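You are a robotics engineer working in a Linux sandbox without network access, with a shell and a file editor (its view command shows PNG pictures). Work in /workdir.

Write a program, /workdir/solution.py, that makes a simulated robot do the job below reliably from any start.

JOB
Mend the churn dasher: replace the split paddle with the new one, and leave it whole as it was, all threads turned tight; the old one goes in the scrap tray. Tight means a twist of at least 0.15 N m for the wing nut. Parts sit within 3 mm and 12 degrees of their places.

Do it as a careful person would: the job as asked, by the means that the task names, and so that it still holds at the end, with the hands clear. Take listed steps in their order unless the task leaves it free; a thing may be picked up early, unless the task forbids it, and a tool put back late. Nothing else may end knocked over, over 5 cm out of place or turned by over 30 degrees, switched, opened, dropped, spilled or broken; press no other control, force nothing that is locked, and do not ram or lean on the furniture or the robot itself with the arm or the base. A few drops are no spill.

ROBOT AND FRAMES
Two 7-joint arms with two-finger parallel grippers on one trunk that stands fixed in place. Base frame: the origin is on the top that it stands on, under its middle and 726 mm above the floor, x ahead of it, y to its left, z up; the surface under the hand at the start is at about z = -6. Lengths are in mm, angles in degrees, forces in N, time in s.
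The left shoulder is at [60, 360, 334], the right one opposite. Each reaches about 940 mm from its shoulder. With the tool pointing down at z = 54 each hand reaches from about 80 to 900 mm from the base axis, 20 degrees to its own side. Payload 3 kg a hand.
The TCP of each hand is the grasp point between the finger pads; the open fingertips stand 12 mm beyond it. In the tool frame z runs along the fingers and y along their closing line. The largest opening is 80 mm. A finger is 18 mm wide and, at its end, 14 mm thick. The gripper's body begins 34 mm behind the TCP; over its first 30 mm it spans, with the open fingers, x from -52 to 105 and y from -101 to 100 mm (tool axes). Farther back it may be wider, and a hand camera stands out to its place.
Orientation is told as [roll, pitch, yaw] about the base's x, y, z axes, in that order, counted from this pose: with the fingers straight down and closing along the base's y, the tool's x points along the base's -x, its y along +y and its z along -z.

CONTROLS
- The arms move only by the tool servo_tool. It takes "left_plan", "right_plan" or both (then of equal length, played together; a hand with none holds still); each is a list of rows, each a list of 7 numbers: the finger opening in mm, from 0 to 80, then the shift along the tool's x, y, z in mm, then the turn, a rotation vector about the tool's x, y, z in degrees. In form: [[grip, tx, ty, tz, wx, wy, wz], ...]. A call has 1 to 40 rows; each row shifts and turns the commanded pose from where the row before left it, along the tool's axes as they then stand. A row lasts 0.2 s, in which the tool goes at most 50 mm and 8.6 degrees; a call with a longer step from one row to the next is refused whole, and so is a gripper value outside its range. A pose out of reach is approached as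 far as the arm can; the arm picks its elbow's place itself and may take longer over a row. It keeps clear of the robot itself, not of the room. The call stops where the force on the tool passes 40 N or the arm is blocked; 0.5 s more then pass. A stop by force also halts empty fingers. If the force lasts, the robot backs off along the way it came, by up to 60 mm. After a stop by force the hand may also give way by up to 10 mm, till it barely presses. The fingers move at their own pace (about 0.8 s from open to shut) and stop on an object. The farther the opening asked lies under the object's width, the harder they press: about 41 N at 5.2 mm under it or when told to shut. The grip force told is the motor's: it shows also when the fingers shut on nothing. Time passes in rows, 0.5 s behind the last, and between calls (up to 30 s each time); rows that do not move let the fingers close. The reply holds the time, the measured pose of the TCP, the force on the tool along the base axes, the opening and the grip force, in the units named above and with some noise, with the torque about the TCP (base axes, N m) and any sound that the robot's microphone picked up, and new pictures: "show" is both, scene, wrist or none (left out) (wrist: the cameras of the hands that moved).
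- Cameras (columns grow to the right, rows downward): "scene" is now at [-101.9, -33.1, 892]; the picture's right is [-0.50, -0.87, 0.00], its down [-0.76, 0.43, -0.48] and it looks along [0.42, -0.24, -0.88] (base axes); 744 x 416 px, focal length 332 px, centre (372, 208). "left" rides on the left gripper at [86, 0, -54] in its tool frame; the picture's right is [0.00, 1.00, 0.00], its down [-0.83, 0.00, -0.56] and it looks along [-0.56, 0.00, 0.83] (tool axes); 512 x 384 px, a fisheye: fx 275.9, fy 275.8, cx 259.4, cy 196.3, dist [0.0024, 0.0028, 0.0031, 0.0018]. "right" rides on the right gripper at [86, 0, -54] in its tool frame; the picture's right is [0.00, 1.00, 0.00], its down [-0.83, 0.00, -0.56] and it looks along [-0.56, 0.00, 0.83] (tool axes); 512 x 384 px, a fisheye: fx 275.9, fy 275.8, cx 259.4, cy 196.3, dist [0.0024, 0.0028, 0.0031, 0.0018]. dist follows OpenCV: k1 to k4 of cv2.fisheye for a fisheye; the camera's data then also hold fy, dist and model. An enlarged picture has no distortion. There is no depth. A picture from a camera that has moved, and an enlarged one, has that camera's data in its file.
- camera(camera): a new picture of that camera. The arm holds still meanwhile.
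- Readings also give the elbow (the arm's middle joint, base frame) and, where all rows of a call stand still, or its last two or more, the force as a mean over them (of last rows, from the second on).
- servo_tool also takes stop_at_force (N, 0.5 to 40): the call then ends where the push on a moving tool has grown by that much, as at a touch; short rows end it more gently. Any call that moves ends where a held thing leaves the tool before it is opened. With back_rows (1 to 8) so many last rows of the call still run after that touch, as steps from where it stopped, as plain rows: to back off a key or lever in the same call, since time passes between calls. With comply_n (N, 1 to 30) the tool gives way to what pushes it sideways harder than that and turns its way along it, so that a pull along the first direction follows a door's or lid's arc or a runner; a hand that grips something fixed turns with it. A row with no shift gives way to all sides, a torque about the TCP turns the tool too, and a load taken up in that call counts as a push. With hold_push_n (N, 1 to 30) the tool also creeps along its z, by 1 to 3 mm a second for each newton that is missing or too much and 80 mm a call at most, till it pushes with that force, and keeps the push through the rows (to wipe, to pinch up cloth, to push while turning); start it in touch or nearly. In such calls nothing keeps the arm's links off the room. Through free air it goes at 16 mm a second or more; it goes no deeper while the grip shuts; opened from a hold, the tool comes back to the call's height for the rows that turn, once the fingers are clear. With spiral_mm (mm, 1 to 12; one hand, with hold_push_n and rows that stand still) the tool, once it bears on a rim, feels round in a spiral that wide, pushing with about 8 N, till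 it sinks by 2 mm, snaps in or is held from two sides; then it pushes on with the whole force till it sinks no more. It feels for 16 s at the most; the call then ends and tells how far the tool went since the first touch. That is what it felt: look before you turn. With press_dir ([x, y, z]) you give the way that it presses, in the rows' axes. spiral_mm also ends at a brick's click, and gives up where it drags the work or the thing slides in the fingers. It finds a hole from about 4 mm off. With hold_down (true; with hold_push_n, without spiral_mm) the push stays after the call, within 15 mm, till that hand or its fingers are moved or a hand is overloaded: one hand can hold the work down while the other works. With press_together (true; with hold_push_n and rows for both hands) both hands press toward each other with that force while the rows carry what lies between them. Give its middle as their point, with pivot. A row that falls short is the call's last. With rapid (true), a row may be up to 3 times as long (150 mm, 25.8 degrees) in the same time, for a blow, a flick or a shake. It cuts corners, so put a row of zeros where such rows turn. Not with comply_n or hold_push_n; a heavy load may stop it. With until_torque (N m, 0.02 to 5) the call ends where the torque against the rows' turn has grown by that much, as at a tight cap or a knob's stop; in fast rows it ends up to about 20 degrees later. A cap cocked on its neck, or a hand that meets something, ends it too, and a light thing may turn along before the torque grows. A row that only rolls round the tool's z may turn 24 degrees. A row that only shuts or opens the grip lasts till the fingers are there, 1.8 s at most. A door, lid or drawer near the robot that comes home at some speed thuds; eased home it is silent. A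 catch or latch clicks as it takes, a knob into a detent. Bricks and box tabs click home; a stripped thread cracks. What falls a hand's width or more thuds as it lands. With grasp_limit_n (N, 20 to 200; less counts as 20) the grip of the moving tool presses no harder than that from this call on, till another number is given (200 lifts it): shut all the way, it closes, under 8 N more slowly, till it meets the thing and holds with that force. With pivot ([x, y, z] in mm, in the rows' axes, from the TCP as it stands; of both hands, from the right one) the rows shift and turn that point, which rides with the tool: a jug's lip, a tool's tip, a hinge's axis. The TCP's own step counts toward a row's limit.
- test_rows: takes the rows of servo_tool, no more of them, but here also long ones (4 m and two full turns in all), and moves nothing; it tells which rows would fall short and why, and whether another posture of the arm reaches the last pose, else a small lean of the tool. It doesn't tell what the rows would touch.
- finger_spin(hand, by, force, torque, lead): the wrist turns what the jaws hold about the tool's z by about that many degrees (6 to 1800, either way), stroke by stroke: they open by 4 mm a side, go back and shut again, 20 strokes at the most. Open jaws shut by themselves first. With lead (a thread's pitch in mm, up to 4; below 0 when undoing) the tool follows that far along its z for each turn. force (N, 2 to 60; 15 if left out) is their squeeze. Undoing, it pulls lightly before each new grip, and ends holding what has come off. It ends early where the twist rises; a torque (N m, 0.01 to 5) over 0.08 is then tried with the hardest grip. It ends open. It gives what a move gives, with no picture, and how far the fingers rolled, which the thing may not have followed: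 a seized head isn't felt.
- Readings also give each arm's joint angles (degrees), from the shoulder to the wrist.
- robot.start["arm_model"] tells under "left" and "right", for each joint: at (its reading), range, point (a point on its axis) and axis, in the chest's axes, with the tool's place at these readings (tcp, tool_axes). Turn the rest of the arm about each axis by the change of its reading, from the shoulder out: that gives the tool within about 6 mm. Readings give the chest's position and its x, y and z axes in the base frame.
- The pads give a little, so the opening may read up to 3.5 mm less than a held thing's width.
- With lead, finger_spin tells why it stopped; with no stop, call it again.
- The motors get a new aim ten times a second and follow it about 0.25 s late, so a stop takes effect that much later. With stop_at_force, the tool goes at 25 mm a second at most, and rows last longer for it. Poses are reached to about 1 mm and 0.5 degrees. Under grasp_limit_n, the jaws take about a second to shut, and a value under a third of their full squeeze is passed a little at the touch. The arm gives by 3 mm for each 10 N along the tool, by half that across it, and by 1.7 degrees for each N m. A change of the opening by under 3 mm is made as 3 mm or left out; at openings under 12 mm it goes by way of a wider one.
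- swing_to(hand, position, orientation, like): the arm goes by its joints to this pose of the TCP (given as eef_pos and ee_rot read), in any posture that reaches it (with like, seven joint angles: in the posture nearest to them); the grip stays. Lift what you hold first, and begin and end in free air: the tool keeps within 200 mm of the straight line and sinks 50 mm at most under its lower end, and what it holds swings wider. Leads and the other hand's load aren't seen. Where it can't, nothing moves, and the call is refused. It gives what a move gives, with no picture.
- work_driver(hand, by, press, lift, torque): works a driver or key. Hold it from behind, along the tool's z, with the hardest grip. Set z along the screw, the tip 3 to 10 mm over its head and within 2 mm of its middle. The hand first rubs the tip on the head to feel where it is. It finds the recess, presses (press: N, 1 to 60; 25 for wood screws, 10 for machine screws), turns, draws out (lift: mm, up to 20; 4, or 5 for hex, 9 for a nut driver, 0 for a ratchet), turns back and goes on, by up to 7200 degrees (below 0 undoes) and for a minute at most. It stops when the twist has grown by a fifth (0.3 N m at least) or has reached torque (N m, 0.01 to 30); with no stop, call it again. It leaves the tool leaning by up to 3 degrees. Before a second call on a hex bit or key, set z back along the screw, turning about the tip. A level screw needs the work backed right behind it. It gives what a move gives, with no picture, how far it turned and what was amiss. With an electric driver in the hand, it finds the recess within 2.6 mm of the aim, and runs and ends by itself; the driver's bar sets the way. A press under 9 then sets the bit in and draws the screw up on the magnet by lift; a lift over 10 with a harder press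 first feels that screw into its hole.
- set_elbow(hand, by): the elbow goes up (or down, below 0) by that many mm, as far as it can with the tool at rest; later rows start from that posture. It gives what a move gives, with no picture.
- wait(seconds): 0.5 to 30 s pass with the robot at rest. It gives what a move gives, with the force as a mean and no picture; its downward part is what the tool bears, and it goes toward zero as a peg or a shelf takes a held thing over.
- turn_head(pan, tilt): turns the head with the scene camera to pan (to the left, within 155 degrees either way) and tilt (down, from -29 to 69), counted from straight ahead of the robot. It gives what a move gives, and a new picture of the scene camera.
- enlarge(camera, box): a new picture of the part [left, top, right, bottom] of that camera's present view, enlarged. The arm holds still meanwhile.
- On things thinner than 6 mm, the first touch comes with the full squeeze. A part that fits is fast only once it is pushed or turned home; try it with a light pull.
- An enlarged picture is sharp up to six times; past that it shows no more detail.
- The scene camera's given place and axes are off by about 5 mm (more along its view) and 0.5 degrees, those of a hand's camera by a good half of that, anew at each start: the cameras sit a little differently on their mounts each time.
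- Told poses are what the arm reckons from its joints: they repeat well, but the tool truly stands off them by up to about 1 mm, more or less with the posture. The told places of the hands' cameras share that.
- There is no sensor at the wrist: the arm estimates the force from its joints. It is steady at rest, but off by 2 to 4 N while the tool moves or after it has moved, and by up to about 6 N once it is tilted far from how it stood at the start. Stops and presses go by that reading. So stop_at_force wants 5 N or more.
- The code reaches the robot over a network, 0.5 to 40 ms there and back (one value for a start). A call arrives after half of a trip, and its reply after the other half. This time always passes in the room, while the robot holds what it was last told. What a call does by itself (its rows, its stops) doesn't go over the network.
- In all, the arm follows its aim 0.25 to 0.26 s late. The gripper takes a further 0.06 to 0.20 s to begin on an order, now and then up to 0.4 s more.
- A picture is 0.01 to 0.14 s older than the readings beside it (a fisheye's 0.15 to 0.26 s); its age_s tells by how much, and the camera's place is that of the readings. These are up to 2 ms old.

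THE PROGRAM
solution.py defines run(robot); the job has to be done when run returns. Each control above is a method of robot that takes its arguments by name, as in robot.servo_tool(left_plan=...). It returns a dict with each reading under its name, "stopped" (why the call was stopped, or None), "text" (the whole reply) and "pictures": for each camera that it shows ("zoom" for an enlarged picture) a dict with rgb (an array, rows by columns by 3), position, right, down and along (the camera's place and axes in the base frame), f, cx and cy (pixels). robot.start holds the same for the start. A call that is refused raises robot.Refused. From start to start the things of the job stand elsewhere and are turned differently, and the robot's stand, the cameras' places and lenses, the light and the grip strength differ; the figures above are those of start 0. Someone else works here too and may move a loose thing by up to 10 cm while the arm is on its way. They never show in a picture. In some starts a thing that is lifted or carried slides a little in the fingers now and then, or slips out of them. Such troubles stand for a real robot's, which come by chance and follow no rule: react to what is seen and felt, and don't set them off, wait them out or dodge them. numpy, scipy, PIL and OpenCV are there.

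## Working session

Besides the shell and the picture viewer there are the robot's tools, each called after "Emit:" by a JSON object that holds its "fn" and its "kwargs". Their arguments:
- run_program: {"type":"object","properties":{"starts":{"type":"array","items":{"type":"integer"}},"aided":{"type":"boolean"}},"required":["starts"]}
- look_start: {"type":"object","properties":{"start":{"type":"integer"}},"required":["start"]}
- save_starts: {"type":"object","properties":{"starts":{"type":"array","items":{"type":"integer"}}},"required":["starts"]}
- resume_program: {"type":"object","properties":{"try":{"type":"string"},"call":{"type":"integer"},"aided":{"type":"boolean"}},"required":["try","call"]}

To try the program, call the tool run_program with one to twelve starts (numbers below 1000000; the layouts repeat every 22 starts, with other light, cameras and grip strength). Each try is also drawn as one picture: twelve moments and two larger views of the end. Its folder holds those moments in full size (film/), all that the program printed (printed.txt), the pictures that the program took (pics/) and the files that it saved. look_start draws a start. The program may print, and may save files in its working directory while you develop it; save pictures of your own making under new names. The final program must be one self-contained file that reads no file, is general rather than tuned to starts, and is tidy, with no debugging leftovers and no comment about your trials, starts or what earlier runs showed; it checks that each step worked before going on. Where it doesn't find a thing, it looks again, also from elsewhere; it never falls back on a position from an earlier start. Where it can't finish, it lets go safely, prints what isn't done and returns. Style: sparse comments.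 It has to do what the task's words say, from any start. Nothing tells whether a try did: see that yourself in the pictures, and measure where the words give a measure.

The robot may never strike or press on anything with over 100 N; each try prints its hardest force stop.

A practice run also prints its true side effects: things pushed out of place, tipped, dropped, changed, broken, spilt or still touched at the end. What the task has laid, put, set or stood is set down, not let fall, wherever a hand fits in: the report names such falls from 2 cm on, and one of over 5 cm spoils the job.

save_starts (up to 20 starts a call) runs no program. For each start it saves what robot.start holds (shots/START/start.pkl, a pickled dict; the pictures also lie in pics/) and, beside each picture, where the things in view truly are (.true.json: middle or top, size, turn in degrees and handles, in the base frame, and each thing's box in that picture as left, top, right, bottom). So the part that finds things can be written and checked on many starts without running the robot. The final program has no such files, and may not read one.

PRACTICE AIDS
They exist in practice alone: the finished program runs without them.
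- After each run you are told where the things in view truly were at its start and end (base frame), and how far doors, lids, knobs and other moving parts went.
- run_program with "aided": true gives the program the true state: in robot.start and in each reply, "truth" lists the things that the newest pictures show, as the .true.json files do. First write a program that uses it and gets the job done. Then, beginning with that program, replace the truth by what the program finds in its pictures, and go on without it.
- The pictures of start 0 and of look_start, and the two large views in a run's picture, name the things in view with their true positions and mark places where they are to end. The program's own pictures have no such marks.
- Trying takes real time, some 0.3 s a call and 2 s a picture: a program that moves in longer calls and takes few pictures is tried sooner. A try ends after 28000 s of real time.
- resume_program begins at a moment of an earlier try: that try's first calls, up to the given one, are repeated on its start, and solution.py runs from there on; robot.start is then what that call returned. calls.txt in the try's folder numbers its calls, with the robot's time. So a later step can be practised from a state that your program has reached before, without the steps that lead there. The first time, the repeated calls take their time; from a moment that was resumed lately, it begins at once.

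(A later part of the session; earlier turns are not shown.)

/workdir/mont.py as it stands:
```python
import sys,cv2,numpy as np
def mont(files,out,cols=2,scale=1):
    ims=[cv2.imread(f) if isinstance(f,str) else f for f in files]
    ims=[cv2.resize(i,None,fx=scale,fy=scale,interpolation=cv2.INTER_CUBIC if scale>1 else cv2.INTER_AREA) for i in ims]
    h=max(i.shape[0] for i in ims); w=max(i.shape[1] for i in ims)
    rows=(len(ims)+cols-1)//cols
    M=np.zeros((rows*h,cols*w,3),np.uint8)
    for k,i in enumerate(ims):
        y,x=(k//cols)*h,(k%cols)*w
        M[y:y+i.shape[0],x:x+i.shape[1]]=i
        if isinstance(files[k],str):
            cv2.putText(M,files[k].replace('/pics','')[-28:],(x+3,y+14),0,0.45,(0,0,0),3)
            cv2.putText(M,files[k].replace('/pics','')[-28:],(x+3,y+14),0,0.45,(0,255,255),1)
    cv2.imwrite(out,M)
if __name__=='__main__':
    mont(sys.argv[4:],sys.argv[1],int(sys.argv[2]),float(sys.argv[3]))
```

View /workdir/v/a.png

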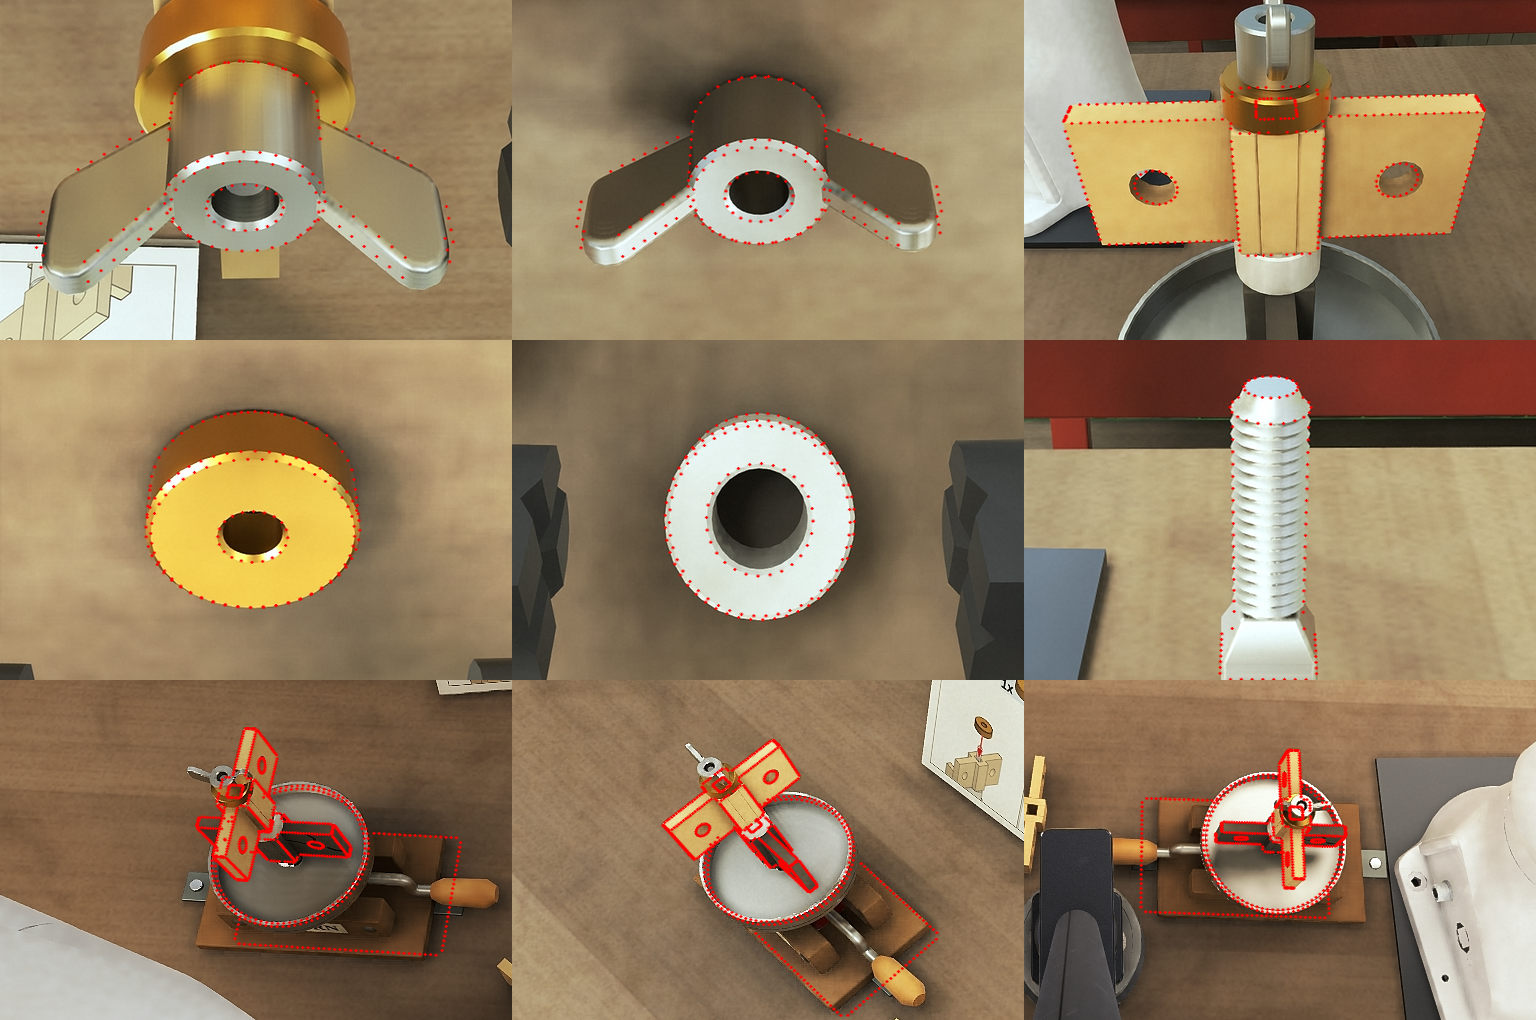

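```bash
cd /workdir && ls && wc -l src/*.py dev/*.py && cat src/00_head.py src/10_kin.py src/15_solid.py src/20_cam.py
```

```text
dev
mont.py
pics
runs
shots
solution.py
src
start0
v
   72 src/00_head.py
  106 src/10_kin.py
   26 src/15_solid.py
   35 src/20_cam.py
  125 src/25_fit.py
   64 src/30_shapes.py
   29 dev/e1.py
   22 dev/e2.py
   23 dev/e3.py
   38 dev/e4.py
   32 dev/e5.py
   20 dev/e6.py
   14 dev/e7.py
   28 dev/e8.py
   95 dev/kin.py
   29 dev/t1.py
   13 dev/t2.py
   35 dev/t3.py
   12 dev/t4.py
   41 dev/t5.py
   21 dev/t6.py
   26 dev/util.py
  906 total
"""Mend the churn dasher: strip the shaft, scrap the split paddle, rebuild with the new one."""
import warnings

import cv2
import numpy as np
from scipy import ndimage
from scipy.spatial.transform import Rotation

X, Y, Z = np.eye(3)
DOWN = np.diag([-1.0, 1.0, -1.0])


class Trouble(Exception):
    """A step cannot be finished."""


class Slipped(Exception):
    """The part is not in the fingers."""


def turn(axis, degrees):
    return Rotation.from_rotvec(np.radians(degrees) * np.asarray(axis, float)).as_matrix()


def frame(p=(0, 0, 0), R=np.eye(3)):
    T = np.eye(4)
    T[:3, :3], T[:3, 3] = R, p
    return T


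def inverse(T):
    return frame(-T[:3, :3].T @ T[:3, 3], T[:3, :3].T)


def apply(T, points):
    return np.asarray(points, float) @ T[:3, :3].T + T[:3, 3]


def shifted(T, by):
    return frame(T[:3, 3] + by, T[:3, :3])


def rotvec(R):
    return Rotation.from_matrix(R).as_rotvec(degrees=True)


def heading(v):
    return np.degrees(np.arctan2(v[1], v[0]))


def wrap(angle, period=360):
    return (angle + period / 2) % period - period / 2


def unit(v):
    return v / np.maximum(np.linalg.norm(v, axis=-1, keepdims=True), 1e-9)


def norm(v):
    return np.linalg.norm(v, axis=-1)


def between(A, B, share):
    w = rotvec(A[:3, :3].T @ B[:3, :3])
    return frame(A[:3, 3] + share * (B[:3, 3] - A[:3, 3]), A[:3, :3] @ turn(w, share))


def aim(yaw, lean):
    """Tool axes with the camera toward the heading yaw, and the fingers leaning that way."""
    return turn(Z, yaw + 180) @ turn(Y, lean) @ DOWN


# Balls that cover each link: x, y, z, radius in the link's frame. The last link is the tool.
LINK_BALLS = [
    [(0, -75, 0, 58), (0, -25, 0, 62), (0, -35, -65, 60), (0, 0, -130, 62), (0, 0, -180, 62)],
    [(0, 0, 25, 62), (0, 0, 75, 58), (0, -65, 35, 60), (0, -130, 0, 62), (0, -180, 0, 60)],
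    [(0, 0, -100, 60), (25, 10, -55, 62), (82, 60, 0, 55), (82, 20, 0, 56)],
    [(0, 0, 20, 56), (0, 0, 60, 55), (-50, 45, 15, 62), (-82, 95, 0, 60)],
    [(0, 0, -235, 60), (0, 25, -190, 58), (0, 65, -145, 40), (0, 88, -100, 36), (0, 92, -55, 42),
     (0, 78, 0, 56), (0, 45, 0, 55)],
    [(0, 0, 5, 52), (45, 5, 0, 55), (88, 35, 0, 52), (88, -15, 0, 52)],
    [(0, 0, -135, 50), (0, 65, -125, 30), (0, -65, -125, 30), (0, -92, -108, 14), (0, 92, -108, 14)]
    + [(0, y, -76, r) for y, r in ((-78, 26), (-42, 29), (0, 34), (42, 29), (78, 26))]
    + [(0, y, -51, 21) for y in range(-84, 85, 24)]
    + [(-34, 0, -63, 23), (92, 0, -63, 20), (68, 0, -76, 12), (46, 0, -86, 12)],
]
LINKS = [(0, 0, 0), (0, 0, -90), (0, 316, 90), (82.5, 0, 90), (-82.5, 384, -90), (0, 0, 90), (88, 0, 90)]


def angle_about(axis, a, b):
    return np.degrees(np.arctan2((np.cross(a, b) * axis).sum(-1), (a * b).sum(-1)))


class Kinematics:
    """Forward and closed-form inverse kinematics of one arm, in the joint angles that it reports."""

    def __init__(self, start, hand):
        model = start["arm_model"][hand]
        self.low, self.high = np.array(model["range"]).T
        self.shoulder = np.add(start["chest position"], model["point"][0])
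        side = np.sign(model["axis"][0][2])
        self.sign = np.array([side, 1, side, -1, side, -1, side])
        self.offset = np.array([0, 0, 0, 0, 0, 180, 0])

    def frames(self, q):
        angles = np.radians(np.atleast_2d(q) * self.sign + self.offset)
        T, out = frame(self.shoulder), []
        for (a, d, twist), angle in zip(LINKS, angles.T):
            c, s = np.cos(angle), np.sin(angle)
            ct, st = np.cos(np.radians(twist)), np.sin(np.radians(twist))
            step = np.zeros((len(angle), 4, 4))
            step[:, :3, 0] = np.c_[c, s * ct, s * st]
            step[:, :3, 1] = np.c_[-s, c * ct, c * st]
            step[:, :3, 2] = 0, -st, ct
            step[:, :, 3] = a, -d * st, d * ct, 1
            T = T @ step
            out.append(T)
        out[-1] = T @ frame((0, 0, 207), np.diag([-1, -1, 1]))
        return out

    def postures(self, T, step=4.0, margin=4.0):
        """All joint sets that give the tool pose T, with the last joint sampled."""
        grid = np.meshgrid(np.arange(self.low[6], self.high[6], step), (1, -1), (1, -1))
        q7, wrist_flip, shoulder_flip = (g.reshape(-1, 1) for g in grid)
        a7 = np.radians(q7 * self.sign[6])
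        z7 = T[:3, 2]
        x6 = -np.cos(a7) * T[:3, 0] + np.sin(a7) * T[:3, 1]
        z6 = np.cross(z7, x6)
        reach = T[:3, 3] - 207 * z7 - 88 * x6 - self.shoulder
        span = norm(reach)[:, None]
        u = reach / span
        upper, fore = np.hypot(316, 82.5), np.hypot(384, 82.5)
        with np.errstate(invalid="ignore", divide="ignore"):
            at_wrist = np.arccos((span**2 + fore**2 - upper**2) / (2 * span * fore)) + np.arctan2(82.5, 384)
            at_shoulder = np.arccos((span**2 + upper**2 - fore**2) / (2 * span * upper)) + np.arctan2(82.5, 316)
            flat = u - z6 * (u * z6).sum(1, keepdims=True)
            swing = wrist_flip * np.arccos(np.cos(at_wrist) / norm(flat)[:, None])
        z5 = np.cos(swing) * unit(flat) + np.sin(swing) * np.cross(z6, unit(flat))
        out = unit(u * np.cos(at_wrist) - z5)
        z3 = u * np.cos(at_shoulder) + out * np.sin(at_shoulder)
        z4 = np.cross(u, out)
        z2 = shoulder_flip * unit(np.cross(Z, z3))
        angles = np.c_[angle_about(Z, Y, z2), angle_about(z2, Z, z3), angle_about(z3, z2, -z4),
                       angle_about(z4, z3, z5), angle_about(z5, z4, z6), angle_about(z6, -z5, z7), np.degrees(a7)]
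        middle = (self.low + self.high) / 2
        q = middle + wrap((angles - self.offset) * self.sign - middle)
        return q[self.slack(q) > margin]

    def slack(self, q):
        return np.minimum(q - self.low, self.high - q).min(-1)

    def follow(self, q, T):
        """Moves each posture in q to the nearby pose T by the least joint motion; also tells the miss."""
        q = np.array(q, float, ndmin=2)
        for _ in range(8):
            F = np.stack(self.frames(q), 1)
            tool = F[:, -1]
            twist = Rotation.from_matrix(T[:3, :3] @ tool[:, :3, :3].transpose(0, 2, 1)).as_rotvec()
            error = np.c_[(T[:3, 3] - tool[:, :3, 3]) / 300, twist]
            if np.abs(error).max() < 2e-3:
                break
            axes = F[:, :, :3, 2] * self.sign[:, None]
            J = np.concatenate([np.cross(axes, tool[:, None, :3, 3] - F[:, :, :3, 3]) / 300, axes], 2)
            step = (J @ np.linalg.solve(J.transpose(0, 2, 1) @ J + 1e-3 * np.eye(6), error[..., None]))[..., 0]
            q += np.degrees(step / np.maximum(1, np.abs(step).max(1, keepdims=True) / 0.4))
        return q, 300 * np.abs(error).max(1)

    def balls(self, q, extra=()):
        """Centres (postures x balls x 3), radii and link numbers; extra balls ride on the tool."""
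        centres, radii, links = [], [], []
        for link, (F, balls) in enumerate(zip(self.frames(q), LINK_BALLS)):
            balls = np.array(balls + (list(extra) if link == 6 else []), float)
            centres.append(balls[:, :3] @ F[:, :3, :3].transpose(0, 2, 1) + F[:, None, :3, 3])
            radii.append(balls[:, 3])
            links += [link] * len(balls)
        return np.concatenate(centres, 1), np.concatenate(radii), np.array(links)


def block(x, y, z, T=np.eye(4), rounding=0.0):
    """A box given by its three ranges in the frame T; rounding rounds its upright edges."""
    ranges = np.array([x, y, z], float)
    return T @ frame(ranges.mean(1)), np.ptp(ranges, axis=1) / 2, rounding


def drum(radius, z, T=np.eye(4)):
    return block((-radius, radius), (-radius, radius), z, T, radius)


def placed(T, solids):
    return [(T @ own, half, rounding) for own, half, rounding in solids]


def distance(points, solids):
    """Signed distance from each point to the nearest solid."""
    flat = np.asarray(points, np.float32).reshape(-1, 3).T
    least = np.full(flat.shape[1], 1e4, np.float32)
    for T, half, rounding in solids:
        back = inverse(T).astype(np.float32)
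        x, y, z = np.abs(back[:3, :3] @ flat + back[:3, 3:]) - np.float32(half - (rounding, rounding, 0))[:, None]
        side = np.hypot(np.maximum(x, 0), np.maximum(y, 0)) + np.minimum(np.maximum(x, y), 0) - np.float32(rounding)
        least = np.minimum(least, np.hypot(np.maximum(side, 0), np.maximum(z, 0)) + np.minimum(np.maximum(side, z), 0))
    return least.reshape(np.shape(points)[:-1])


class View:
    """A picture with its camera. fix corrects the camera's told place, in the camera's own frame."""

    def __init__(self, picture, fix=np.eye(4)):
        axes = np.array([picture["right"], picture["down"], picture["along"]], float).T
        self.T = frame(picture["position"], Rotation.from_matrix(axes).as_matrix()) @ fix
        self.rgb = np.ascontiguousarray(picture["rgb"], dtype=np.float32)
        self.f = np.array([picture["f"], picture.get("fy", picture["f"])])
        self.centre = np.array([picture["cx"], picture["cy"]]) - 0.5
        self.dist = picture.get("dist")
        self.size = np.array(self.rgb.shape[1::-1])

    @property
    def eye(self):
        return self.T[:3, 3]

    def bend(self, angle):
        return angle * np.polyval([*self.dist[::-1], 1], angle**2)

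    def pixels(self, points):
        local = apply(inverse(self.T), points)
        if self.dist is None:
            return self.centre + self.f * local[..., :2] / np.maximum(local[..., 2:], 1)
        angle = np.arctan2(norm(local[..., :2]), local[..., 2])
        return self.centre + self.f * unit(local[..., :2]) * self.bend(angle)[..., None]

    def inside(self, pixels, border=1):
        return ((pixels >= border) & (pixels <= self.size - 1 - border)).all(-1)

    def sample(self, pixels, image=None):
        pixels = np.clip(pixels, -9, 9999).astype(np.float32)
        return cv2.remap(self.rgb if image is None else image, pixels, None, cv2.INTER_LINEAR,
                         borderMode=cv2.BORDER_REPLICATE)
```

```bash
cd /workdir && cat src/25_fit.py src/30_shapes.py dev/util.py dev/t6.py
```

```text
class Shape:
    """The edges that a thing shows in a picture, and the solids that fill it."""

    def __init__(self, solids=(), spacing=1.5):
        self.solids, self.spacing = list(solids), spacing
        self.points, self.tangents, self.barrels = np.zeros((0, 3)), np.zeros((0, 3)), []

    def add(self, points, tangents):
        self.points = np.vstack([self.points, points])
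        self.tangents = np.vstack([self.tangents, np.broadcast_to(tangents, points.shape)])
        return self

    def path(self, *corners):
        for a, b in zip(np.array(corners[:-1], float), np.array(corners[1:], float)):
            count = max(1, int(norm(b - a) / self.spacing))
            self.add(a + np.outer((np.arange(count) + 1) / (count + 1), b - a), unit(b - a))
        return self

    def circle(self, radius, z, T=np.eye(4)):
        a = np.linspace(0, 2 * np.pi, max(20, int(2 * np.pi * radius / self.spacing)), endpoint=False)
        ring = np.c_[np.cos(a), np.sin(a), 0 * a]
        return self.add(apply(T, radius * ring + z * Z), np.cross(Z, ring) @ T[:3, :3].T)

    def barrel(self, radius, low, high):
        self.barrels.append((np.eye(4), radius, low, high))
        return self

    def join(self, other, T=np.eye(4)):
        self.solids += placed(T, other.solids)
        self.barrels += [(T @ own, *rest) for own, *rest in other.barrels]
        return self.add(apply(T, other.points), other.tangents @ T[:3, :3].T)

    def seen(self, view, T, blockers=()):
        """The unhidden edge points and their tangents, in the shape's own frame."""
        eye = apply(inverse(T), view.eye)
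        outline = Shape(spacing=self.spacing).add(self.points, self.tangents)
        for own, radius, low, high in self.barrels:
            toward = apply(inverse(own), eye) * (1, 1, 0)
            if norm(toward) > 1.5 * radius:
                for side in (1, -1):
                    rim = turn(Z, side * np.degrees(np.arccos(radius / norm(toward)))) @ unit(toward) * radius
                    outline.path(*apply(own, [rim + low * Z, rim + high * Z]))
        rays = unit(eye - outline.points)
        keep = view.inside(view.pixels(apply(T, outline.points)), 4) & (norm(np.cross(rays, outline.tangents)) > 0.3)
        points, tangents = outline.points[keep], outline.tangents[keep]
        probes = points[:, None] + rays[keep, None] * np.geomspace(0.8, 120, 28)[:, None]
        free = distance(probes, self.solids + placed(inverse(T), blockers)).min(1, initial=1) > -0.05
        return points[free], tangents[free]


def edge_profiles(view, pixels, normals, reach, step):
    """Along each normal: the offsets tried, how clear an edge lies at each, and its exact offset."""
    offsets = np.arange(-np.ceil(reach / step) - 2, np.ceil(reach / step) + 3) * step
    blur = max(0.8, step)
    image = cv2.GaussianBlur(view.rgb, (0, 0), blur)
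    line = pixels[:, None] + offsets[:, None] * normals[:, None]
    along = 2 * blur * normals[:, None, ::-1] * (1, -1)
    before, middle, after = (view.sample(line + k * along, image) for k in (-1, 0, 1))
    rise = norm(np.gradient(before + middle + after, axis=1)) * blur / (3 * step)
    skew = norm(after - before) / 4
    left, right = np.roll(rise, 1, 1), np.roll(rise, -1, 1)
    peak = (rise > left) & (rise >= right) & (rise > 1.8 * skew)
    peak[:, [0, -1]] = False
    exact = offsets + step * peak * (right - left) / (2 * np.maximum(2 * rise - left - right, 1e-6))
    return offsets, peak * rise**2 / (rise**2 + 6.0**2), exact


def moved(T, pivot, twist):
    R = turn(twist[3:], 1)
    return frame(pivot + twist[:3] - R @ pivot, R) @ T


def freedom(slides=(), turns=()):
    """The ways in which a fit may move a shape: each vector as long as the search, in mm or degrees."""
    return np.array([np.r_[v, 0, 0, 0] for v in slides] + [np.r_[0, 0, 0, w] for w in turns], float)


def fit(view, shape, T, ways, blockers=(), rough=False):
    """Lays the shape's edges on the picture's. Returns the pose and the share of edges that match."""
    rng = np.random.default_rng(0)

    def measure():
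        world = apply(T, points)
        pivot, pixels = world.mean(0), view.pixels(world)
        normals = unit(view.pixels(apply(T, points + 0.1 * tangents)) - pixels)[:, ::-1] * (1, -1)
        flow = [view.pixels(apply(moved(T, pivot, way / 100), points)) - pixels for way in ways]
        return pivot, pixels, normals, 100 * (np.array(flow) * normals).sum(-1).T

    wander = np.inf
    for _ in range(2 if rough else 4):
        points, tangents = shape.seen(view, T, blockers)
        if len(points) < 16:
            return T, 0.0
        pivot, pixels, normals, J = measure()
        _, effect, modes = np.linalg.svd(J / np.sqrt(len(J)), full_matrices=False)
        extent = np.minimum(1 if wander == np.inf else 0.7, wander / np.maximum(effect, 1e-6))
        modes = modes * extent[:, None]
        gain = J @ modes.T
        width = max(1.0, (effect * extent).max() / 7)
        offsets, clear, _ = edge_profiles(view, pixels, normals, norm(gain).max() * 1.5 + 2 * width, width / 2)
        table = ndimage.grey_dilation(clear, structure=-(np.arange(-3, 4)[None] / 4) ** 2)
        table[:, [0, -1]] = 0
        trials = rng.uniform(-1, 1, (400 * len(ways), len(ways)))
        for spread in (0.2, 0.1, 0.05, 0.02):
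            bins = np.clip(np.rint((trials @ gain.T - offsets[0]) / (width / 2)), 0, len(offsets) - 1).astype(int)
            worth = table[np.arange(len(J)), bins].mean(1) - 0.005 * (trials**2).sum(1)
            best = trials[np.argsort(-worth)[:20]]
            trials = np.vstack([best, np.repeat(best, 20, 0) + rng.normal(0, spread, (400, len(ways)))])
        T = moved(T, pivot, best[0] @ modes @ ways)
        wander = 2.5 * width
        if width == 1.0:
            break
    points, tangents = shape.seen(view, T, blockers)
    if len(points) < 16:
        return T, 0.0
    for width in (2.5, 2.0, 1.5, 1.5):
        pivot, pixels, normals, J = measure()
        _, clear, exact = edge_profiles(view, pixels, normals, 3 * width, 0.5)
        trust = clear * np.exp(-0.5 * (exact / width) ** 2)
        weight, miss = trust.max(1), exact[np.arange(len(J)), trust.argmax(1)]
        change = np.linalg.solve((J.T * weight) @ J + np.eye(len(ways)), J.T @ (weight * miss))
        T = moved(T, pivot, change @ ways)
    return T, float(weight.mean())


def finger_shape(opening):
    shape = Shape(spacing=0.8)
    outlines = [((8.7, 9.35, -5), (8.7, 9.35, 7)), ((8.7, 14.25, -5), (8.7, 14.2, 7)),
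                ((6.5, 1, 11.45), (6.5, 12, 11.75)), ((-8.7, 0.5, -5.3), (-8.7, 7, -5.45)),
                ((-8, -0.4, -5.7), (-3, -0.4, -5.7)), ((-8, 7.95, -5.7), (8, 7.95, -5.7)),
                ((9, 17.6, -9), (10, 23.95, -20))]
    for side in (1, -1):
        for outline in outlines:
            shape.path(*[(x, side * (opening / 2 + y), z) for x, y, z in outline])
    return shape.join(Shape(spacing=3).path((17.4, -24, -35), (17.4, 24, -35)))


def hand_solids(opening):
    solids = [block((-19, 19), (-102, 102), (-95, -34))]
    for side in (1, -1):
        for x, y, z in ((9.5, (0.2, 15), (-7, 12.5)), (10, (7, 21), (-17, -5)), (11, (10, 26), (-35, -15))):
            solids.append(block((-x, x), side * (opening / 2 + np.array(y)), z))
    return solids


def paddle_shape():
    shape = Shape([block((-46, 46), (-4, 4), (0, 36)), block((-9.9, 9.9), (-9.9, 9.9), (0, 36))], 2.0)
    quarter = [(0, 9.9), (9.9, 9.9), (9.9, 4), (46, 4), (46, 0)]
    for sx in (1, -1):
        for sy in (1, -1):
            for z in (0, 36):
                shape.path(*[(sx * x, sy * y, z) for x, y in quarter])
                shape.join(Shape(spacing=1).path((0, sy * 4.45, z), (sx * 4.45, sy * 4.45, z), (sx * 4.45, 0, z)))
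                shape.join(Shape(spacing=1).path((sx * 46, 0, z), (sx * 46, sy * 4, z)))
            for x, y in quarter[1::2]:
                shape.path((sx * x, sy * y, 0), (sx * x, sy * y, 36))
            shape.circle(5, 4, frame((sx * 29, 0, 18), turn(X, 90 * sy)))
    return shape


def ring_shape(radius, bore, height, bevel):
    shape = Shape([drum(radius - bevel, (0, height)), drum(radius, (bevel, height - bevel))])
    for face, edge in ((0, bevel), (height, height - bevel)):
        shape.circle(radius, edge).circle(radius - bevel, face).circle(bore + bevel, face)
    return shape.barrel(radius, bevel, height - bevel)


def nut_shape():
    shape = ring_shape(7.75, 3.1, 12, 0.6)
    for sx in (1, -1):
        for y in (1.6, -1.6):
            for line in (((8, 2.5), (17.5, 9.5)), ((19, 12), (19, 18)), ((15.5, 19.3), (8, 12))):
                shape.path(*[(sx * x, y, z) for x, z in line])
        shape.solids.append(block((-7, 7), (-1.6, 1.6), (-3.6, 3.6), frame((sx * 12.5, 0, 11), turn(Y, -42 * sx))))
    return shape


def shaft_shape():
    shape = Shape([block((-4, 4), (-4, 4), (80, 161)), drum(2.8, (161, TIP - 1.5)), drum(2, (161, TIP))], 1.0)
    shape.circle(2, TIP).circle(3, TIP - 1.5).barrel(2.85, 164, TIP - 2)
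    return shape.path(*[(x, y, 161) for x, y in ((4, 4), (-4, 4), (-4, -4), (4, -4), (4, 4))])


def stand_shape():
    shape = Shape([drum(55, (50, 60))], 4.0).circle(55, 70).circle(52.5, 70)
    return shape.path(*[(x, y, 10) for x, y in ((-55, 48), (100, 48), (100, -48), (-55, -48), (-55, 48))])


TIP = 183.4
import json,pickle,glob,os,sys,time
import numpy as np,cv2
sys.path.insert(0,'/workdir')
from mont import mont
def load(f):
    c=json.load(open(f.replace('.png','.json')))
    c={k:(np.array(v) if isinstance(v,list) else v) for k,v in c.items()}
    c['rgb']=cv2.imread(f)[...,::-1].copy(); return c
def start(i): return pickle.load(open(f'/workdir/shots/{i}/start.pkl','rb'))
def truth(i):
    t=json.load(open(f'/workdir/shots/{i}/pics/000_scene.true.json'))['things']
    d={o['name']:o for o in t}; d['new']=t[0]; return d
def src(g):
    for f in sorted(glob.glob('/workdir/src/*.py')): exec(compile(open(f).read(),f,'exec'),g)
np.set_printoptions(suppress=True,linewidth=200)
def overlay(g,view,items,im=None):
    im=np.uint8(view.rgb[...,::-1]).copy() if im is None else im
    for it in items:
        shape,T=it[:2]
        p,_=shape.seen(view,T,it[2] if len(it)>2 else ())
        for u in view.pixels(g['apply'](T,p)): cv2.circle(im,tuple(int(round(x*8)) for x in u),7,(0,0,255),-1,cv2.LINE_AA,3)
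    return im
def resid(g,view,shape,T,blockers=(),width=3):
    p,t=shape.seen(view,T,blockers); px=view.pixels(g['apply'](T,p)); n=g['unit'](view.pixels(g['apply'](T,p+.1*t))-px)[:,::-1]*(1,-1)
    _,c,e=g['edge_profiles'](view,px,n,3*width,.5); tr=c*np.exp(-.5*(e/width)**2)
    return p,px,n,tr.max(1),e[np.arange(len(p)),tr.argmax(1)]
from util import *
src(globals())
from kin import rpy2R
D=pickle.load(open('../runs/013_start11/cal.pkl','rb'))
r=[r for h,b,r in D if b=='fing' and h=='right'][1]
v=View(r['pictures']['zoom']);T=frame(r['right_eef_pos'],rpy2R(r['right_ee_rot']))
F,sc=fit(v,finger_shape(50),T,freedom(6*np.eye(3),[unit(T[:3,3]-v.eye)])); FIX=inverse(v.T)@T@inverse(F)@v.T
def pic(n,run='008_start11'): return View(load(f'../runs/{run}/pics/{n}_zoom.png'),FIX)
at=lambda z,yaw=-88,xy=(216,132): frame((*xy,z-4),turn(Z,yaw))
if __name__=='__main__':
  ims=[]
  for v,sh,T in ((pic('023','007_start11'),nut_shape(),at(173.4)),(pic('077'),nut_shape(),at(0,95,(330,0))),(pic('005','004_start11'),paddle_shape(),at(129.5,2)),
    (pic('099'),ring_shape(11.95,3.3,8,.6),at(0,0,(330,-59))),(pic('142'),ring_shape(11.95,6.1,14,.6),at(0,0,(270,-19))),(pic('169'),shaft_shape(),at(0))):
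    T2,sc=fit(v,sh,T,freedom(3*np.eye(3),[3*Z])); print(np.round(T2[:3,3],2),round(heading(T2[:3,0]),1),round(sc,2))
    im=overlay(globals(),v,[(sh,T2)]); u=np.clip(v.pixels(apply(T2,sh.points)).mean(0)[1]-170,0,172).astype(int); ims.append(im[u:u+340])
  for i in (7,14,21):
    t=truth(i)['split paddle']; v=View(load(f'../runs/012_start{i}/pics/007_zoom.png')); T=frame(np.array(t['centre'])-98*Z,turn(Z,t['yaw']))
    sh=Shape().join(paddle_shape(),frame(129.5*Z,turn(Z,90))).join(paddle_shape(),frame(80*Z))
    T2,sc=fit(v,sh,T,freedom(20*np.eye(3)[:2],[3*Z])); print(np.round(T2[:3,3]-T[:3,3],1),sc)
    ims.append(overlay(globals(),v,[(sh.join(stand_shape()),T2)])[50:390,116:628])
  mont(ims,'../v/a.png',3)
```

```bash
cd /workdir && cat dev/kin.py; ls dev runs; cat shots/0/*.true.json 2>/dev/null | head -100; ls shots/0 shots/0/pics
```

```text
import numpy as np, cv2, time
from scipy.spatial.transform import Rotation as Rot
DOWN = np.diag([-1.0, 1.0, -1.0])
def rot(axis, deg):
    return Rot.from_rotvec(np.radians(deg) * np.asarray(axis, float)).as_matrix()
def rpy2R(r): return Rot.from_euler('xyz', r, degrees=True).as_matrix() @ DOWN
def R2rpy(R): return Rot.from_matrix(R @ DOWN).as_euler('xyz', degrees=True)
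def aim(yaw, tilt):
    # fingers lean toward heading yaw; camera on top for tilt>0
    return rot([0,0,1], yaw+180) @ rot([0,1,0], tilt) @ DOWN
class Arm:
    def __init__(s, start, hand):
        m = start['arm_model'][hand]
        C = np.array(start['chest axes']).T; c = np.array(start['chest position'])
        s.at = np.array(m['at']); s.lo, s.hi = np.array(m['range']).T
        s.pt = np.array(m['point']) @ C.T + c
        ax = np.array(m['axis']) @ C.T; s.ax = ax/np.linalg.norm(ax,axis=1)[:,None]
        s.tcp = C @ m['tcp'] + c; s.R = C @ np.array(m['tool_axes']).T
    def fk(s, q):
        Rs = Rot.from_rotvec(np.radians(np.asarray(q)-s.at)[:,None]*s.ax).as_matrix()
        R = np.eye(3); t = np.zeros(3); P=[];A=[]
        for i in range(7):
            P.append(R@s.pt[i]+t); A.append(R@s.ax[i])
            t = t + R@(s.pt[i]-Rs[i]@s.pt[i]); R = R@Rs[i]
        return R@s.tcp+t, R@s.R, np.array(P), np.array(A)
    def ik(s, p, R, q, it=60):
        q=np.array(q,float)
        for _ in range(it):
            t,Rt,P,A = s.fk(q)
            e = np.r_[(p-t)/300, Rot.from_matrix(R@Rt.T).as_rotvec()]
            if np.abs(e).max()<1e-3: return q
            J = np.c_[np.cross(A,t-P)/300, A].T
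            d = J.T@np.linalg.solve(J@J.T+1e-3*np.eye(6), e)
            d*=min(1,0.5/np.abs(d).max())
            q=np.clip(q+np.degrees(d), s.lo+2, s.hi-2)
        return None
def swing(robot,h,p,R,like=None):
    kw={} if like is None else dict(like=[float(v) for v in like])
    try:
        r=robot.swing_to(hand=h,position=[float(v) for v in p],orientation=[float(v) for v in R2rpy(R)],**kw)
        print('swing',h,np.round(p),'->',r[h+'_eef_pos'],r[h+'_ee_rot'],r[h+'_joint angles'],r['stopped'],r['t'])
        return r
    except robot.Refused as e:
        print('refused',h,np.round(p),e)
def proj(c,p):
    d=np.array(p,float)-c['position']
    x,y,z=d@c['right'],d@c['down'],d@c['along']
    if c.get('model')=='fisheye':
        r=np.hypot(x,y)+1e-9; th=np.arctan2(r,z); k=c['dist']
        td=th*(1+k[0]*th**2+k[1]*th**4+k[2]*th**6+k[3]*th**8)
        return np.stack([c['cx']+c['f']*td*x/r, c['cy']+c['fy']*td*y/r],-1)
    return np.stack([c['cx']+c['f']*x/z, c['cy']+c['f']*y/z],-1)
def box(c,p,hw,hh=None):
    u,v=proj(c,p); hh=hh or hw
    return [int(u-hw),int(v-hh),int(u+hw),int(v+hh)]
import warnings; warnings.filterwarnings('ignore')
class H:
    def __init__(s,robot,h):
        s.robot=robot;s.h=h;s.r=robot.start;s.g=80
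        s.cp,s.cR=s.p,s.R
    @property
    def p(s): return np.array(s.r[s.h+'_eef_pos'])
    @property
    def R(s): return rpy2R(s.r[s.h+'_ee_rot'])
    def st(s,tag=''):
        r=s.r;h=s.h
        print(tag,r['t'],r[h+'_eef_pos'],'err',np.round(s.p-s.cp,1),np.round(Rot.from_matrix(s.R@s.cR.T).as_rotvec(degrees=True),1),'F',r[h+'_force'],'M',r[h+'_moment'],'w',r[h+'_grip_width'],r[h+'_grasp_force'],(r['stopped'] or '')[:70],[l for l in r['text'].split('\n') if not l.startswith(('stopped','left_','right_','t:','chest','head')) and 'allow a turn' not in l] or '')
    def swing(s,p,R,like=None):
        r=swing(s.robot,s.h,p,R,like)
        if r: s.r=r; s.cp,s.cR=np.array(p,float),R
        return r
    def rows(s,rows,**kw):
        s.r=s.robot.servo_tool(**{s.h+'_plan':[[float(v) for v in r] for r in rows]},**kw)
        for r in rows:
            s.cp=s.cp+s.cR@np.array(r[1:4],float); s.cR=s.cR@Rot.from_rotvec(r[4:7],degrees=True).as_matrix()
        return s.r
    def go(s,p=None,R=None,g=None,step=20,meas=False,**kw):
        if g is not None: s.g=g
        p=s.cp if p is None else np.array(p,float); R=s.cR if R is None else R
        if meas: s.cp,s.cR=s.p,s.R
        w=Rot.from_matrix(s.cR.T@R).as_rotvec(degrees=True); d=p-s.cp
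        n=int(max(1,np.ceil(np.linalg.norm(d)/step),np.ceil(np.linalg.norm(w)/8)))
        rows=[[s.g,*((s.cR@Rot.from_rotvec(w*i/n,degrees=True).as_matrix()).T@d/n),*(w/n)] for i in range(n)]
        for i in range(0,n,40): s.rows(rows[i:i+40],**kw)
        return s.r
    def grip(s,g,**kw):
        s.g=g; return s.rows([[g,0,0,0,0,0,0]],**kw)
    def pic(s,p=None,hw=60):
        r=s.robot.camera(camera=s.h); c=r['pictures'][s.h]
        if p is not None:
            b=np.clip(box(c,p,hw),0,[512,384,512,384]).tolist(); s.robot.enlarge(camera=s.h,box=b)
        return r
def tr(r,*names):
    for t in r['truth']:
        if t['name'] in names: print('   ',t['name'],t['centre'],t['yaw'],t['tilt'],t['foot_top_z'])
dev:
e1.py
e2.py
e3.py
e4.py
e5.py
e6.py
e7.py
e8.py
kin.py
sfm.pkl
t1.py
t2.py
t3.py
t4.py
t5.py
t6.py
util.py

runs:
003_start11
004_start11
005_start11
006_start11
007_start11
008_start11
009_start11
010_start11
011_start11
012_start0
012_start1
012_start10
012_start11
012_start14
012_start21
012_start7
013_start11
013_start33
shots/0:
pics
start.pkl

shots/0/pics:
000_left.json
000_left.png
000_left.true.json
000_right.json
000_right.png
000_right.true.json
000_scene.json
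000_scene.png
000_scene.true.json
```

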